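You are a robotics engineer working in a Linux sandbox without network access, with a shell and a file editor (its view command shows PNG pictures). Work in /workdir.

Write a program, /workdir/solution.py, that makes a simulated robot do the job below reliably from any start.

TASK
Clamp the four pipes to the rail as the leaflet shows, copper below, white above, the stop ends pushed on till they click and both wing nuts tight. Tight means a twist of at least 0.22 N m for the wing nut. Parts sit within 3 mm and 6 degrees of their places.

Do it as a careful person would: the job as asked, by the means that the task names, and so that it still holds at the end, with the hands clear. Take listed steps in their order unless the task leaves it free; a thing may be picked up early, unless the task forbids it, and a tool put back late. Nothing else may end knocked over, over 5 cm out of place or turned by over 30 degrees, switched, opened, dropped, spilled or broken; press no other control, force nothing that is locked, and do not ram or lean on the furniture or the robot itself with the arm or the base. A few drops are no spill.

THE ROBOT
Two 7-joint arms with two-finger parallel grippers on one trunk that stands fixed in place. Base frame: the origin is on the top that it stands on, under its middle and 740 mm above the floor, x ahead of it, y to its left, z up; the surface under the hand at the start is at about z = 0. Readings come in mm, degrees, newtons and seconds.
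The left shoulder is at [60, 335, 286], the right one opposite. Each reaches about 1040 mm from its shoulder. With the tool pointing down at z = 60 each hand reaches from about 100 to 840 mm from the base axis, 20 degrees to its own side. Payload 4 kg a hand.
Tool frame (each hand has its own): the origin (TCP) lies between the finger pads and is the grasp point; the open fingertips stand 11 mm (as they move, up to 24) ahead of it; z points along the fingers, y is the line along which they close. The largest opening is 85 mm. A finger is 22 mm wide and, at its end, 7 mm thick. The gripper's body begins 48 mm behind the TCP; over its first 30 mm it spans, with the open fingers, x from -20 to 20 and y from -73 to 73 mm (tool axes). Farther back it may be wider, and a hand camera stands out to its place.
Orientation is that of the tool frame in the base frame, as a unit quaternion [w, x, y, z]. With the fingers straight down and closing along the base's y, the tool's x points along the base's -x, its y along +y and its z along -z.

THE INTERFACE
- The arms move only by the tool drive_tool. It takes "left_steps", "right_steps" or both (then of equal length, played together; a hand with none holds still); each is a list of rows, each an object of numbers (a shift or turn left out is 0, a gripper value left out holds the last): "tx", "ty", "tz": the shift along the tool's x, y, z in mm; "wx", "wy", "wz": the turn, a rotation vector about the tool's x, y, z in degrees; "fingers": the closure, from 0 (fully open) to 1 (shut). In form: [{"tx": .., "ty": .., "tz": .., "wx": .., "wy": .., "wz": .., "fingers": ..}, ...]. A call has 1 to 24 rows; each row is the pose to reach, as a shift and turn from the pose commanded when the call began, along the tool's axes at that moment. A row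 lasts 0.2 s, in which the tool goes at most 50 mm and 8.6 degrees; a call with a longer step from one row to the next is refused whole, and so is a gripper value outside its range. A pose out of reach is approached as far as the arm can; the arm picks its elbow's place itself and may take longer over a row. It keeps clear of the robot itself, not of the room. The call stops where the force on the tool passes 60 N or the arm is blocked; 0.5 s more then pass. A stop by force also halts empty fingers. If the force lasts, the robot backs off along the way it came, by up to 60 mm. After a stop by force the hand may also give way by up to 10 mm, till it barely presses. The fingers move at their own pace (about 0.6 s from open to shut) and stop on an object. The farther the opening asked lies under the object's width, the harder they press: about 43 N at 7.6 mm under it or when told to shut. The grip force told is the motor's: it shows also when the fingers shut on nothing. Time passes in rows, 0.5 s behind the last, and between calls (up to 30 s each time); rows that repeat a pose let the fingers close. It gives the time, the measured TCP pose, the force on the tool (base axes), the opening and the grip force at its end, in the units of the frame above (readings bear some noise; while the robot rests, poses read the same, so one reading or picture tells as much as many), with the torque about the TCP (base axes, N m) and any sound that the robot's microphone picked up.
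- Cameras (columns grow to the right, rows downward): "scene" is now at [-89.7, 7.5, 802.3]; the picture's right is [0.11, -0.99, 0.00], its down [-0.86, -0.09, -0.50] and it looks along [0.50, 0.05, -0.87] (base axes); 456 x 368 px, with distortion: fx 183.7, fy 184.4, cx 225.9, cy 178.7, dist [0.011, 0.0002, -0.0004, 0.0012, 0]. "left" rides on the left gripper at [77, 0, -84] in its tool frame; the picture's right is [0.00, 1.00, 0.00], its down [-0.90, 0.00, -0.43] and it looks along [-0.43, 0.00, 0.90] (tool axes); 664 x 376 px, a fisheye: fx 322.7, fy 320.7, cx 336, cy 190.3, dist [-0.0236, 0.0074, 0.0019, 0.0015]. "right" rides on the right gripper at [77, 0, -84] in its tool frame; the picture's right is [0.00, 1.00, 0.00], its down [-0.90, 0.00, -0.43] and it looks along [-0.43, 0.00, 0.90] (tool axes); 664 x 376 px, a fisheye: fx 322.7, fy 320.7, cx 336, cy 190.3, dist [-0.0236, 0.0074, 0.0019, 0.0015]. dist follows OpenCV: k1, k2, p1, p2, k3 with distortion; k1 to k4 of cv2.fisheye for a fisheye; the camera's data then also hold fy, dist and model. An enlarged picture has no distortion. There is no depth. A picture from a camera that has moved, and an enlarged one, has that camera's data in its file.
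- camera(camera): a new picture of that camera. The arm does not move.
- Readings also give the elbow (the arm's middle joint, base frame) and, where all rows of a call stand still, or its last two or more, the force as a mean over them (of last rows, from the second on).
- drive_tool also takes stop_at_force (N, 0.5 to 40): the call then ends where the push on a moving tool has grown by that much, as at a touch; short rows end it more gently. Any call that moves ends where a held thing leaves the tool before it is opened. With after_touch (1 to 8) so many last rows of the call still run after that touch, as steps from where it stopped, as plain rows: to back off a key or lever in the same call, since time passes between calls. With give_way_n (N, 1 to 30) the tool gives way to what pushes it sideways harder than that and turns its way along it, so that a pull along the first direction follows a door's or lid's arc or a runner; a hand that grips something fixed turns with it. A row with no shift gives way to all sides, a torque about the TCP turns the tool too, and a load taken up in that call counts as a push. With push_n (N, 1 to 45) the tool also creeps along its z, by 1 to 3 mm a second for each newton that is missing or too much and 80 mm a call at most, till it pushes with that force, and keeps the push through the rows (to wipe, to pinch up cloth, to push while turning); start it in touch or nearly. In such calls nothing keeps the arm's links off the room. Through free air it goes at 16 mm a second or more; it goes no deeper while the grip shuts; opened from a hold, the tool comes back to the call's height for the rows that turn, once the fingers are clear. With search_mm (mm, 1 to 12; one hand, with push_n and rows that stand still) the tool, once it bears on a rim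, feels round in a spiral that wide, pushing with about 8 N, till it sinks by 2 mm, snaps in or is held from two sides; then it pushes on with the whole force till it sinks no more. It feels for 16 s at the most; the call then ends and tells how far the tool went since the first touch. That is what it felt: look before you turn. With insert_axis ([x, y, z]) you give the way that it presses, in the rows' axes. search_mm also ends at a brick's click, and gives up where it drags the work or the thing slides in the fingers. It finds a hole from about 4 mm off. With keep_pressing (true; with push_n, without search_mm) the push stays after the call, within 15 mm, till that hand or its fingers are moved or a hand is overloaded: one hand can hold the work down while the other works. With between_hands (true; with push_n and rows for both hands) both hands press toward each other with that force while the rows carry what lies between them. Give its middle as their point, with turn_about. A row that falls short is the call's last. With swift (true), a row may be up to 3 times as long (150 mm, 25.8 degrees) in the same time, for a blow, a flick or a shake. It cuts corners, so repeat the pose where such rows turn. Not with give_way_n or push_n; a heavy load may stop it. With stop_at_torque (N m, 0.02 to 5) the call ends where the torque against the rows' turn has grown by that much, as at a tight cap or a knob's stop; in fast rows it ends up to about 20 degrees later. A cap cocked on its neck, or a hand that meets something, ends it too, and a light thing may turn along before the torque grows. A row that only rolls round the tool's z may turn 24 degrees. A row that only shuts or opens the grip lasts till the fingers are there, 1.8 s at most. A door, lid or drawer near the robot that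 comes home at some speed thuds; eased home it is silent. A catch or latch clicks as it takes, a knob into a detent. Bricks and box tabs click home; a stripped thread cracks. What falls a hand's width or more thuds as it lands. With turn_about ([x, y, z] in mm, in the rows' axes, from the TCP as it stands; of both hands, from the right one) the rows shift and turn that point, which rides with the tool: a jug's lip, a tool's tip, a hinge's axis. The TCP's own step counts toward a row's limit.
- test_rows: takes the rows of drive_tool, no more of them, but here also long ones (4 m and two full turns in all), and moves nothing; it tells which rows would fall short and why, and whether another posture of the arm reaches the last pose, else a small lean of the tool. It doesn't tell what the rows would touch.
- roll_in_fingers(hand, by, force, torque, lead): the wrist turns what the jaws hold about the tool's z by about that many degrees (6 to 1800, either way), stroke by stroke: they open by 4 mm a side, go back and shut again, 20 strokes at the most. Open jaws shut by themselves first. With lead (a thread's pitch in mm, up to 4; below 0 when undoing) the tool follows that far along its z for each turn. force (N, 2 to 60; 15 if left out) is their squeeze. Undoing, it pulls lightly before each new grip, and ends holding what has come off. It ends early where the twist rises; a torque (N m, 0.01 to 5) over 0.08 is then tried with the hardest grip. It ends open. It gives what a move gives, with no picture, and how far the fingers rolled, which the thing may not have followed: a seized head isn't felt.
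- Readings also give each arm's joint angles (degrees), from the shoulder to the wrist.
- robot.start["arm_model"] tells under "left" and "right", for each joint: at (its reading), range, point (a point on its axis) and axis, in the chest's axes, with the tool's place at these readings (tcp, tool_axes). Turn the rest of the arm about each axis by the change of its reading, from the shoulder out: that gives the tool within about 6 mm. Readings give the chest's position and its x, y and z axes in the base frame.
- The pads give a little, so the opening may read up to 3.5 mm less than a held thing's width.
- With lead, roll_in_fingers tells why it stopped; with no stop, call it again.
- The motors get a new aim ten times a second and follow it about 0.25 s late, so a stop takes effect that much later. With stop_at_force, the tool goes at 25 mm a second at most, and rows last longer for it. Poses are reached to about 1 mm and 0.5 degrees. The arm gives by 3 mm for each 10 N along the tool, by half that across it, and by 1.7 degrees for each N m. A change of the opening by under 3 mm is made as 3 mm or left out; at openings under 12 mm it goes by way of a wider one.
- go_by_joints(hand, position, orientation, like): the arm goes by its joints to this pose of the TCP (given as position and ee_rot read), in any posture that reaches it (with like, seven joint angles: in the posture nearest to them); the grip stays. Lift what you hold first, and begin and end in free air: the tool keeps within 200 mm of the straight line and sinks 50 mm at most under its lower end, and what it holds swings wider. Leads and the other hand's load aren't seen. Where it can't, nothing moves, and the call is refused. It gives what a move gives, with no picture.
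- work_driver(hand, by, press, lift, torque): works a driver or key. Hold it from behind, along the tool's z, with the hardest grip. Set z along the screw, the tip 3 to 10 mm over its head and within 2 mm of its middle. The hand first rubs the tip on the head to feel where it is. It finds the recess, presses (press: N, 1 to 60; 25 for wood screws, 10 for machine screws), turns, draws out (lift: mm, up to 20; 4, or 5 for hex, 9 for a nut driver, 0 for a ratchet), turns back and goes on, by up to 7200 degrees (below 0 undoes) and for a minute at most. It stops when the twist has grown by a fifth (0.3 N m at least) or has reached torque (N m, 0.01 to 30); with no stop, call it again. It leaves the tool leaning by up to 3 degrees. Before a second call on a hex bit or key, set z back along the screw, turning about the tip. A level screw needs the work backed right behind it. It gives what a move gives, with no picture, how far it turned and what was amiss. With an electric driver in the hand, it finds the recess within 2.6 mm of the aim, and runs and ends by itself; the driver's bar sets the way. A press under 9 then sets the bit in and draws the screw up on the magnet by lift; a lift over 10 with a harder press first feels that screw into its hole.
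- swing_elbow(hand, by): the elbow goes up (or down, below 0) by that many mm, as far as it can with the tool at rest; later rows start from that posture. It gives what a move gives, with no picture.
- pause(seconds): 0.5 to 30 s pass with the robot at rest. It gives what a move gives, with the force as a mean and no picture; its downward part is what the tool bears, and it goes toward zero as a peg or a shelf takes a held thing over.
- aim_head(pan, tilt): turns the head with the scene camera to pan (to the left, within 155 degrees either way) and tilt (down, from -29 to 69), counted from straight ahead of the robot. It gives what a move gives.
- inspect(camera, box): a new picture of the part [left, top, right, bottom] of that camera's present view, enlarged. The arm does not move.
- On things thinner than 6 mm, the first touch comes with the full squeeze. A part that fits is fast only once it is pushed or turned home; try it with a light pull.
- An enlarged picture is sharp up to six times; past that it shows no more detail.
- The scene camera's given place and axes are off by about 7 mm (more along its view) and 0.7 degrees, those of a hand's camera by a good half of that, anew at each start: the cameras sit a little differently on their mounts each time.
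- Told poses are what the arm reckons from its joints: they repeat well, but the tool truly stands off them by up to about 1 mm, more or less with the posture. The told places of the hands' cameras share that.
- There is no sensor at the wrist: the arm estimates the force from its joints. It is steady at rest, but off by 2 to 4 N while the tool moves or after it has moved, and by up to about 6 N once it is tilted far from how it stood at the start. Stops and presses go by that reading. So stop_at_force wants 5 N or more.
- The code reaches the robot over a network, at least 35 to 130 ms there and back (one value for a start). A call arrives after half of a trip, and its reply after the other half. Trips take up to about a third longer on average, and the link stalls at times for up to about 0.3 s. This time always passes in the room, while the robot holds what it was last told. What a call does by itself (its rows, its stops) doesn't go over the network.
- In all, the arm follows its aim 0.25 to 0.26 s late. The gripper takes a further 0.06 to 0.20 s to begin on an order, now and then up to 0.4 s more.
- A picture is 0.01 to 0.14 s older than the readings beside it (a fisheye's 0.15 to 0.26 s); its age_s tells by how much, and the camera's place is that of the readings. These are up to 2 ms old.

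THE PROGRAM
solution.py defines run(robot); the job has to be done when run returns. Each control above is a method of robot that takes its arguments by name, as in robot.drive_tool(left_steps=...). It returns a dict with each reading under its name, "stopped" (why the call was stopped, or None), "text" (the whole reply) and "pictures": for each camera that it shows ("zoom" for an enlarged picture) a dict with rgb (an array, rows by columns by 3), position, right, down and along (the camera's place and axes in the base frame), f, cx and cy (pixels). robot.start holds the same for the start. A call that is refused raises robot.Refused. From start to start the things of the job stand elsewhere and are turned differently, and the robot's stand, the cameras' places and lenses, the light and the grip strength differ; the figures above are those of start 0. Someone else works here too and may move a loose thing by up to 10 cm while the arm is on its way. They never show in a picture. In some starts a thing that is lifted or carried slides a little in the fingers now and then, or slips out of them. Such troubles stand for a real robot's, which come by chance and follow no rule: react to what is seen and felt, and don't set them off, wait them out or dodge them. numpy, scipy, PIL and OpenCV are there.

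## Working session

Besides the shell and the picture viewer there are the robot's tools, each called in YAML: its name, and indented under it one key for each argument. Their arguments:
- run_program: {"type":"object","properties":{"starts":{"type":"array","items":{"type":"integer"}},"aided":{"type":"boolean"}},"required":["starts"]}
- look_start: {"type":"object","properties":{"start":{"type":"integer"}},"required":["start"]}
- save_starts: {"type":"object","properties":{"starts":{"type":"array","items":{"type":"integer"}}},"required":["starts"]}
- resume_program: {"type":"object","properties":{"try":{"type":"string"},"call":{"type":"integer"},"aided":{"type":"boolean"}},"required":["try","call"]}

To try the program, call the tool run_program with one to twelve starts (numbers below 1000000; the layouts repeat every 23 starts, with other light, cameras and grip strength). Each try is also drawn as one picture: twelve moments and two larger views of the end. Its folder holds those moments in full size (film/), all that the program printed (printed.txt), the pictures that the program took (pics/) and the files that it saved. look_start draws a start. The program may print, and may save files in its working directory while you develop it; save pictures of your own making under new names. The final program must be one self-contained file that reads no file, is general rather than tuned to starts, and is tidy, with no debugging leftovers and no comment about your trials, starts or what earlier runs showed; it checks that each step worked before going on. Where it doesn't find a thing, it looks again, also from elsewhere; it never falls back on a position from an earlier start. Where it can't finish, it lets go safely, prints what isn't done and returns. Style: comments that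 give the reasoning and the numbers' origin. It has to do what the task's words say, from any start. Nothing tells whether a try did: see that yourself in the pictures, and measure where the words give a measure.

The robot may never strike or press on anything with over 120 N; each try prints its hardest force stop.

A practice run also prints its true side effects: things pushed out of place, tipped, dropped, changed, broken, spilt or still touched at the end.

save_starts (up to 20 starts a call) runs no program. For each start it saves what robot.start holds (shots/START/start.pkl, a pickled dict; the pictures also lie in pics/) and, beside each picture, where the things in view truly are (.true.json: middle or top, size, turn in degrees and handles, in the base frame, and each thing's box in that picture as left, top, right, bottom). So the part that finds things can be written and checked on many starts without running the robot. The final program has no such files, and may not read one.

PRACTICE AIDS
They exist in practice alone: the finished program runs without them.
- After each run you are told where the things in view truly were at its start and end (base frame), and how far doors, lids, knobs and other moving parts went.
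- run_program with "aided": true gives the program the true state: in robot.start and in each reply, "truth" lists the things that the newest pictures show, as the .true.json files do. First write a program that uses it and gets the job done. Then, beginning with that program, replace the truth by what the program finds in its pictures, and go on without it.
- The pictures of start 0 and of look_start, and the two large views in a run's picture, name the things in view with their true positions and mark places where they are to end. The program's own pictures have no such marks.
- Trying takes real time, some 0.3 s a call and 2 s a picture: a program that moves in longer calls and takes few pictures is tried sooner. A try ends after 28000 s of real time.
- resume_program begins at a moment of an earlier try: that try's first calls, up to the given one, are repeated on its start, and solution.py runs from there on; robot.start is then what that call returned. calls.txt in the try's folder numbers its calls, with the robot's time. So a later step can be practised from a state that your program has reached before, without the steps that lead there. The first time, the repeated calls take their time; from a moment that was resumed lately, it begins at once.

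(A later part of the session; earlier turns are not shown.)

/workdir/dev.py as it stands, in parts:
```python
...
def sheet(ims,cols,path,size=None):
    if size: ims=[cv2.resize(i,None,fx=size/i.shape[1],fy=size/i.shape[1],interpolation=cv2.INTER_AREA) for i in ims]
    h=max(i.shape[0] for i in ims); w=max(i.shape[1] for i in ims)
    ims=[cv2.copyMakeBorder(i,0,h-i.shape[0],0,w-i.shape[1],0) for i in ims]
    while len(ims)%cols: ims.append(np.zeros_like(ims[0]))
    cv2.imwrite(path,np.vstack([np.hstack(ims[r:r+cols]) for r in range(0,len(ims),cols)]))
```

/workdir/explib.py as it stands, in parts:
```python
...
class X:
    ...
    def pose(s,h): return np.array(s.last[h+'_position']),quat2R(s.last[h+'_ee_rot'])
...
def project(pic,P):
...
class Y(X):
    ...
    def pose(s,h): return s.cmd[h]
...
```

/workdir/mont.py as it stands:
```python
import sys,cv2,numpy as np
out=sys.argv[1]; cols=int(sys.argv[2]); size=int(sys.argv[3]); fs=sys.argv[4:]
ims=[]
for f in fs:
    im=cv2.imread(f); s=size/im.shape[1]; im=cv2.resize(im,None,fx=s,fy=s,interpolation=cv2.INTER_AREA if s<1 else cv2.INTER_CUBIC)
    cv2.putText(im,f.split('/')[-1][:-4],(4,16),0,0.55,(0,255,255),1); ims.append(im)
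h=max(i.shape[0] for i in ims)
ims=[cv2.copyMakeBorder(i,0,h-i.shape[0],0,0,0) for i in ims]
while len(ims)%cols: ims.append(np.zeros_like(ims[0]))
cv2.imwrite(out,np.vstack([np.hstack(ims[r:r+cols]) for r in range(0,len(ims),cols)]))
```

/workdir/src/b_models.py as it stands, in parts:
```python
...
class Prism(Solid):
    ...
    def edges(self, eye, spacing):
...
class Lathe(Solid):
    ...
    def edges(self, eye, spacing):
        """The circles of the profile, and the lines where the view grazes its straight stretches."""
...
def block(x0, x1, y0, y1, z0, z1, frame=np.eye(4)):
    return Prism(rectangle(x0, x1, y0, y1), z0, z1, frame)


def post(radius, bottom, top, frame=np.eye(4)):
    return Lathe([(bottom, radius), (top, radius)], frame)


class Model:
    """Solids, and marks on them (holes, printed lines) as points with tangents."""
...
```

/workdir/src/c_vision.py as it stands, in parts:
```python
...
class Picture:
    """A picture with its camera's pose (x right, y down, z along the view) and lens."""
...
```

run_program:
  starts: [3]

```text
start 3: the program ran to its end; ended at 81 s after 50 calls; force stops 0; side effects: none; picture: runs/017_start3/film.png
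truly, at the start (base frame, mm): green clamp half middle [228.0, 73.0, 10.0], turned -108.0 degrees; black middle clamp middle [144.0, -6.0, 22.0], turned -15.0 degrees; green clamp half middle [128.0, 100.0, 10.0], turned 130.0 degrees; clamp cover plate middle [70.0, 184.0, 16.0], turned 139.0 degrees; green clamp half middle [130.0, 241.0, 10.0], turned 51.0 degrees; black middle clamp middle [-141.0, 0.0, 22.0], turned -157.0 degrees; green clamp half middle [-64.0, 106.0, 10.0], turned 121.0 degrees; clamp cover plate middle [18.0, 228.0, 16.0], turned 139.0 degrees; copper pipe length middle [491.0, -287.0, 25.0], turned 126.0 degrees; copper pipe length middle [527.0, -335.0, 25.0], turned 126.0 degrees; white pipe length middle [562.0, -384.0, 25.0], turned 126.0 degrees; white pipe length middle [597.0, -432.0, 25.0], turned 126.0 degrees; wing nut middle [48.0, -115.0, 9.0], turned -174.0 degrees; wing nut middle [489.0, -131.0, 9.0], turned -117.0 degrees; pipe stop end middle [589.0, -141.0, 14.0], turned -130.0 degrees; pipe stop end middle [335.0, -311.0, 14.0], turned 22.0 degrees
truly, at the end (base frame, mm): green clamp half middle [228.0, 73.0, 10.0], turned -108.0 degrees; black middle clamp middle [144.0, -6.0, 22.0], turned -15.0 degrees; green clamp half middle [128.0, 100.0, 10.0], turned 130.0 degrees; clamp cover plate middle [70.0, 184.0, 16.0], turned 139.0 degrees; green clamp half middle [130.0, 241.0, 10.0], turned 51.0 degrees; black middle clamp middle [-141.0, 0.0, 22.0], turned -157.0 degrees; green clamp half middle [-64.0, 106.0, 10.0], turned 121.0 degrees; clamp cover plate middle [18.0, 228.0, 16.0], turned 139.0 degrees; copper pipe length middle [491.0, -287.0, 25.0], turned 126.0 degrees; copper pipe length middle [527.0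, -335.0, 25.0], turned 126.0 degrees; white pipe length middle [562.0, -384.0, 25.0], turned 126.0 degrees; white pipe length middle [597.0, -432.0, 25.0], turned 126.0 degrees; wing nut middle [48.0, -115.0, 9.0], turned -174.0 degrees; wing nut middle [489.0, -131.0, 9.0], turned -117.0 degrees; pipe stop end middle [589.0, -141.0, 14.0], turned -130.0 degrees; pipe stop end middle [335.0, -311.0, 14.0], turned 22.0 degrees
right (400, -560, 380) 150 0 [  0. 184.] True
    7.3 [-52.3  15.1 -24.8  77.    6.3  89.4  -2. ] [ 121.1 -418.   693.1] [ 0.5  0.5  0.  -0.  -0.1  0.2]
left (400, 560, 380) -150 0 [  0. 176.] True
    14.7 [-22.8  13.2  15.3  78.2  -3.5  89.1   8.1] [147.9 372.9 695. ] [-0.   0.4 -0.1 -0.1 -0.1  0.3]
left (300, 100, 200) 180 45 [  0. 201.] True
    18.0 [ 20.9  39.7  -9.1  88.7 -15.   92.1 -25.1] [312.1 239.  609.9] [ 0.8  0.   0.6 -0.  -0.  -0. ]
left (120, 170, 260) -130 25 [  0. 242.] True
    20.7 [ 14.3 -16.7  -5.4 134.9 -26.   72.9 -59.4] [-56.  364.9 689.1] [ 0.7 -0.2  0.7 -0.   0.  -0.3]
left (-80, 150, 260) -90 20 [ 0. 73.] True
    30.5 [107.4 -20.4 -28.7 132.3   5.8  51.7 131.2] [111.  471.1 678.8] [ 0.4 -0.2  0.1  0.1  0.   0.1]
left (-120, 150, 200) -90 30 [  4. 115.] True
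    32.4 [ 82.  -15.  -72.3 141.   23.8  32.8  96. ] [ 54.  444.9 691.3] [ 0.   0.3 -0.1  0.2  0.2  0.2]
left (-80, 150, 260) -90 20 [ 0. 73.] True
    34.3 [108.5 -20.2 -28.  132.3   6.   51.9 130.8] [112.9 468.1 680.1] [ 0.9 -0.7 -0.1  0.1  0.2  0.1]
left (150, 170, 300) -130 0 [  0. 291.] True
    44.2 [  4.6 -21.9 -34.1 120.4 -12.7  78.3 -84. ] [-99.  349.  675.1] [ 0.5  0.3  0.   0.1 -0.5  0.1]
left (400, 560, 380) -150 0 [  0. 176.] True
    47.6 [-13.9  13.7  27.5  78.3  -6.2  89.6  10.7] [158.  360.9 694.1] [-0.1 -0.6 -0.9  0.  -0.1 -0. ]
right (300, -100, 200) 180 45 [  0. 159.] True
    51.1 [  3.8  46.2 -40.2  87.8  -1.1  89.7 -43. ] [ 360.8 -316.9  580.1] [-0.3 -0.4  0.8 -0.3 -0.   0.1]
right (120, -170, 260) 130 25 [  0. 118.] True
    53.7 [-26.7 -20.6 -31.9 134.2 -30.6  81.9 -42.7] [ -78.  -268.1  678. ] [-0.8  0.1  0.7 -0.1 -0.1  0.1]
right (-80, -150, 260) 90 20 [  0. 287.] True
    63.5 [  72.8   43.8 -130.9  131.8   47.7   94.5   51.3] [161.  -59.9 593.2] [-0.7  0.2 -0.1  0.2 -0.2  0.1]
right (-120, -150, 200) 90 30 [  4. 245.] True
    65.4 [  94.3   31.  -104.   140.7   59.1   77.3   35.8] [  56.9 -118.3  650.2] [-0.3  0.4 -0.7 -0.   0.1  0.2]
right (-80, -150, 260) 90 20 [  0. 287.] True
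    67.2 [  71.9   43.9 -131.6  132.1   47.6   94.2   51.5] [164.9 -61.2 592.1] [-0.1 -0.9 -0.2 -0.2 -0.1  0.1]
right (150, -170, 300) 130 0 [ 0. 69.] True
    77.0 [ -65.2   21.4 -140.8  120.2   13.6   77.2 -130.7] [ 108.1 -473.   678.9] [ 0.1 -0.1 -0.4 -0.2 -0.1  0.1]
right (400, -560, 380) 150 0 [  0. 184.] True
    80.5 [ -73.6   53.8 -114.5   76.5   55.7  117.6  -49.8] [ 141.2 -656.1  539. ] [-1.1 -0.5 -0.1  0.1 -0.   0.1]
```

```bash
cd /workdir; python mont.py pics/m1.png 3 660 $(ls runs/017_start3/pics/*.png | tail -12 | sed -n '1,4p;7p;9,10p'); head -8 runs/017_start3/printed.txt
```

```text
right (400, -560, 380) 150 0 [  0. 184.] True
    7.3 [-52.3  15.1 -24.8  77.    6.3  89.4  -2. ] [ 121.1 -418.   693.1] [ 0.5  0.5  0.  -0.  -0.1  0.2]
left (400, 560, 380) -150 0 [  0. 176.] True
    14.7 [-22.8  13.2  15.3  78.2  -3.5  89.1   8.1] [147.9 372.9 695. ] [-0.   0.4 -0.1 -0.1 -0.1  0.3]
left (300, 100, 200) 180 45 [  0. 201.] True
    18.0 [ 20.9  39.7  -9.1  88.7 -15.   92.1 -25.1] [312.1 239.  609.9] [ 0.8  0.   0.6 -0.  -0.  -0. ]
left (120, 170, 260) -130 25 [  0. 242.] True
    20.7 [ 14.3 -16.7  -5.4 134.9 -26.   72.9 -59.4] [-56.  364.9 689.1] [ 0.7 -0.2  0.7 -0.   0.  -0.3]
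```

View /workdir/pics/m1.png

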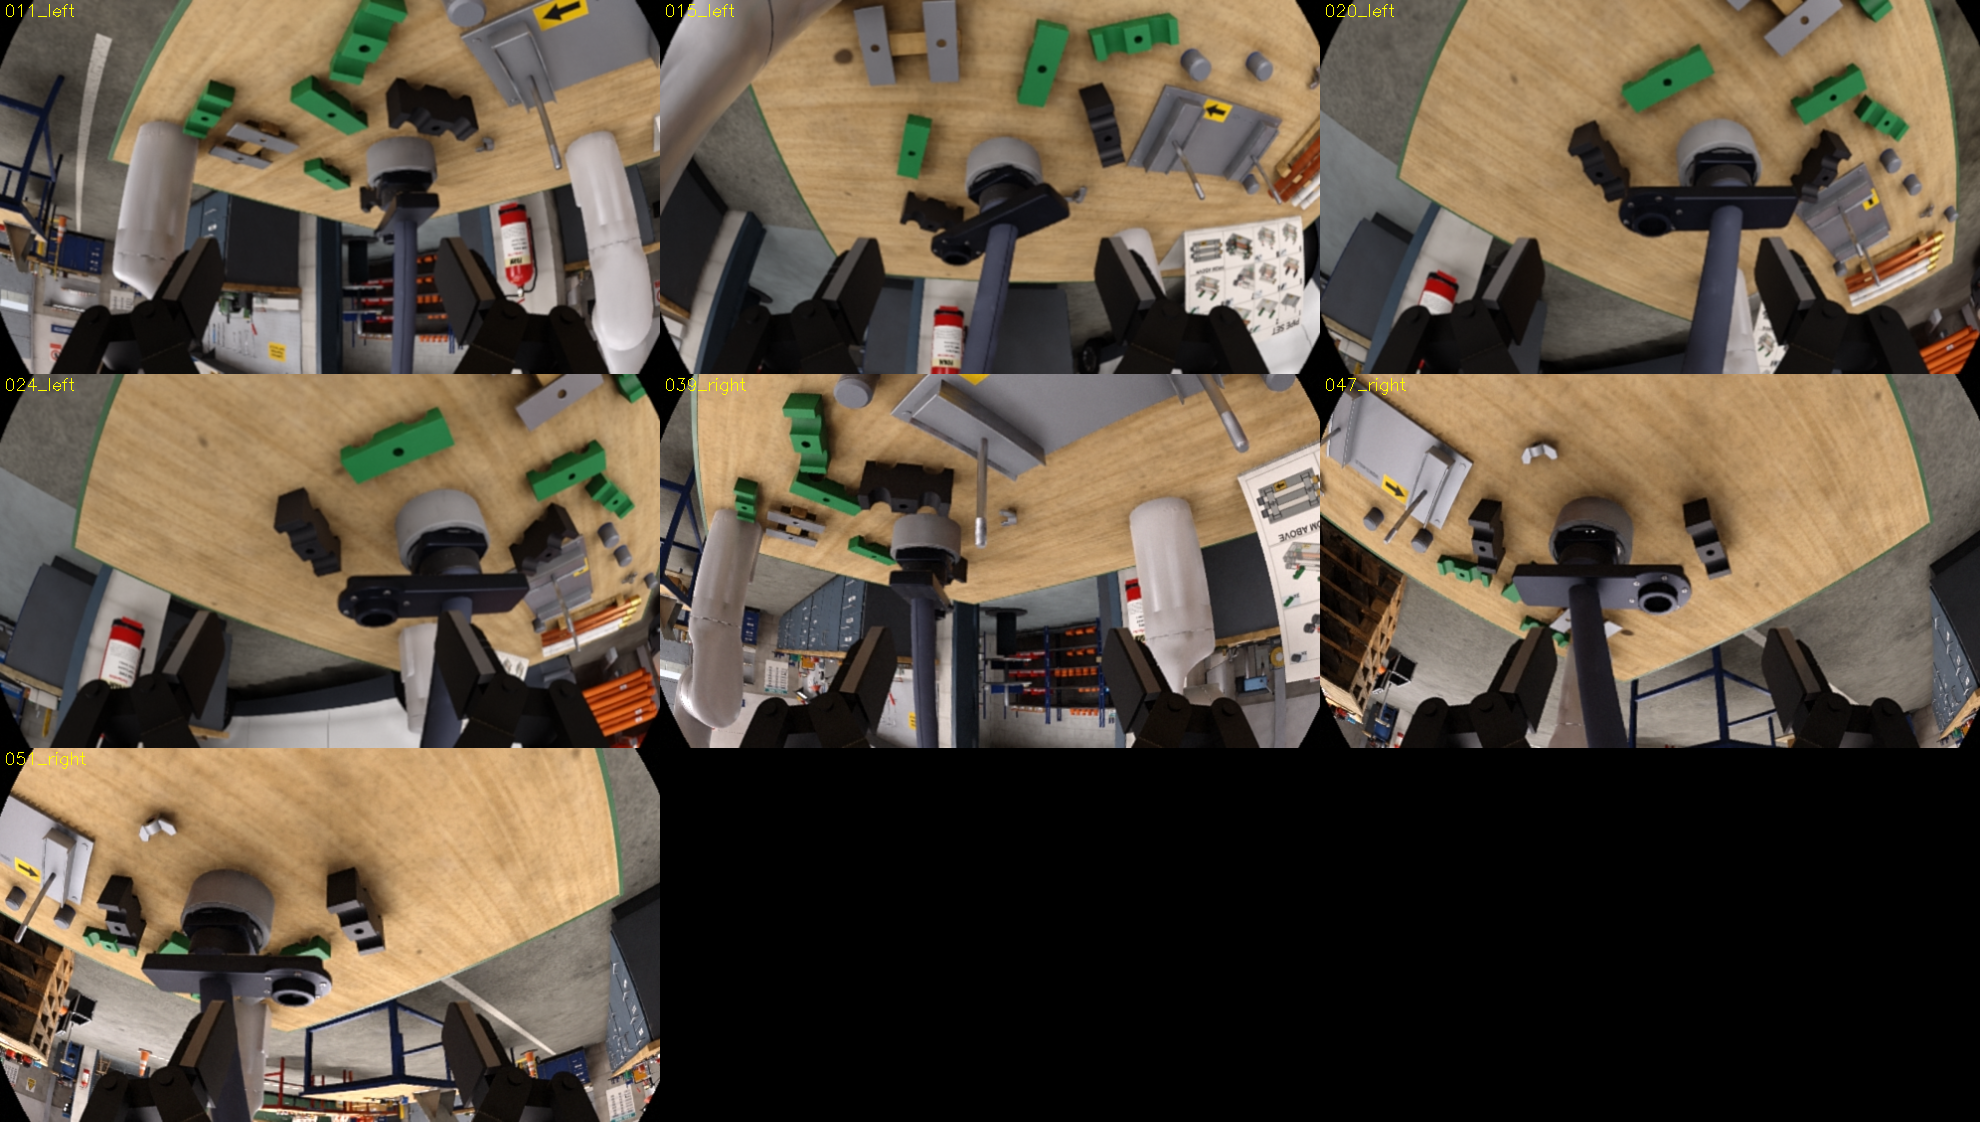

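```bash
cd /workdir; cat > t.py <<'E'
from dev import *
from explib import tri
V=pickle.load(open('runs/017_start3/views.pkl','rb'))
M=Model([post(43,0,48),post(30,48,95),block(-78,45,-22,22,95,112),post(14,0,700,pose((0,0,105),Y*-7))],spacing=4)
ims=[]
for k in (0,1,2,3,8,9):
    d,T=V[k]; p=Picture(d); K=2
    im=cv2.resize(d['rgb'][:,:,::-1],None,fx=K,fy=K,interpolation=cv2.INTER_CUBIC); im=(255*(im/255)**.6).astype(np.uint8)
    for u in p.project(M.edges(p.eye)[:,:3]): cv2.circle(im,tuple(((u+.5)*K).astype(int).tolist()),1,(0,255,255),-1)
    c=(p.project(np.array([0,0,80.]))*K).astype(int); x=np.clip(c[0]-320,0,1328-640); ims.append(im[180:,x:x+640])
sheet(ims,3,'pics/m1.png')
E
python t.py
```

```text
(no output)
```

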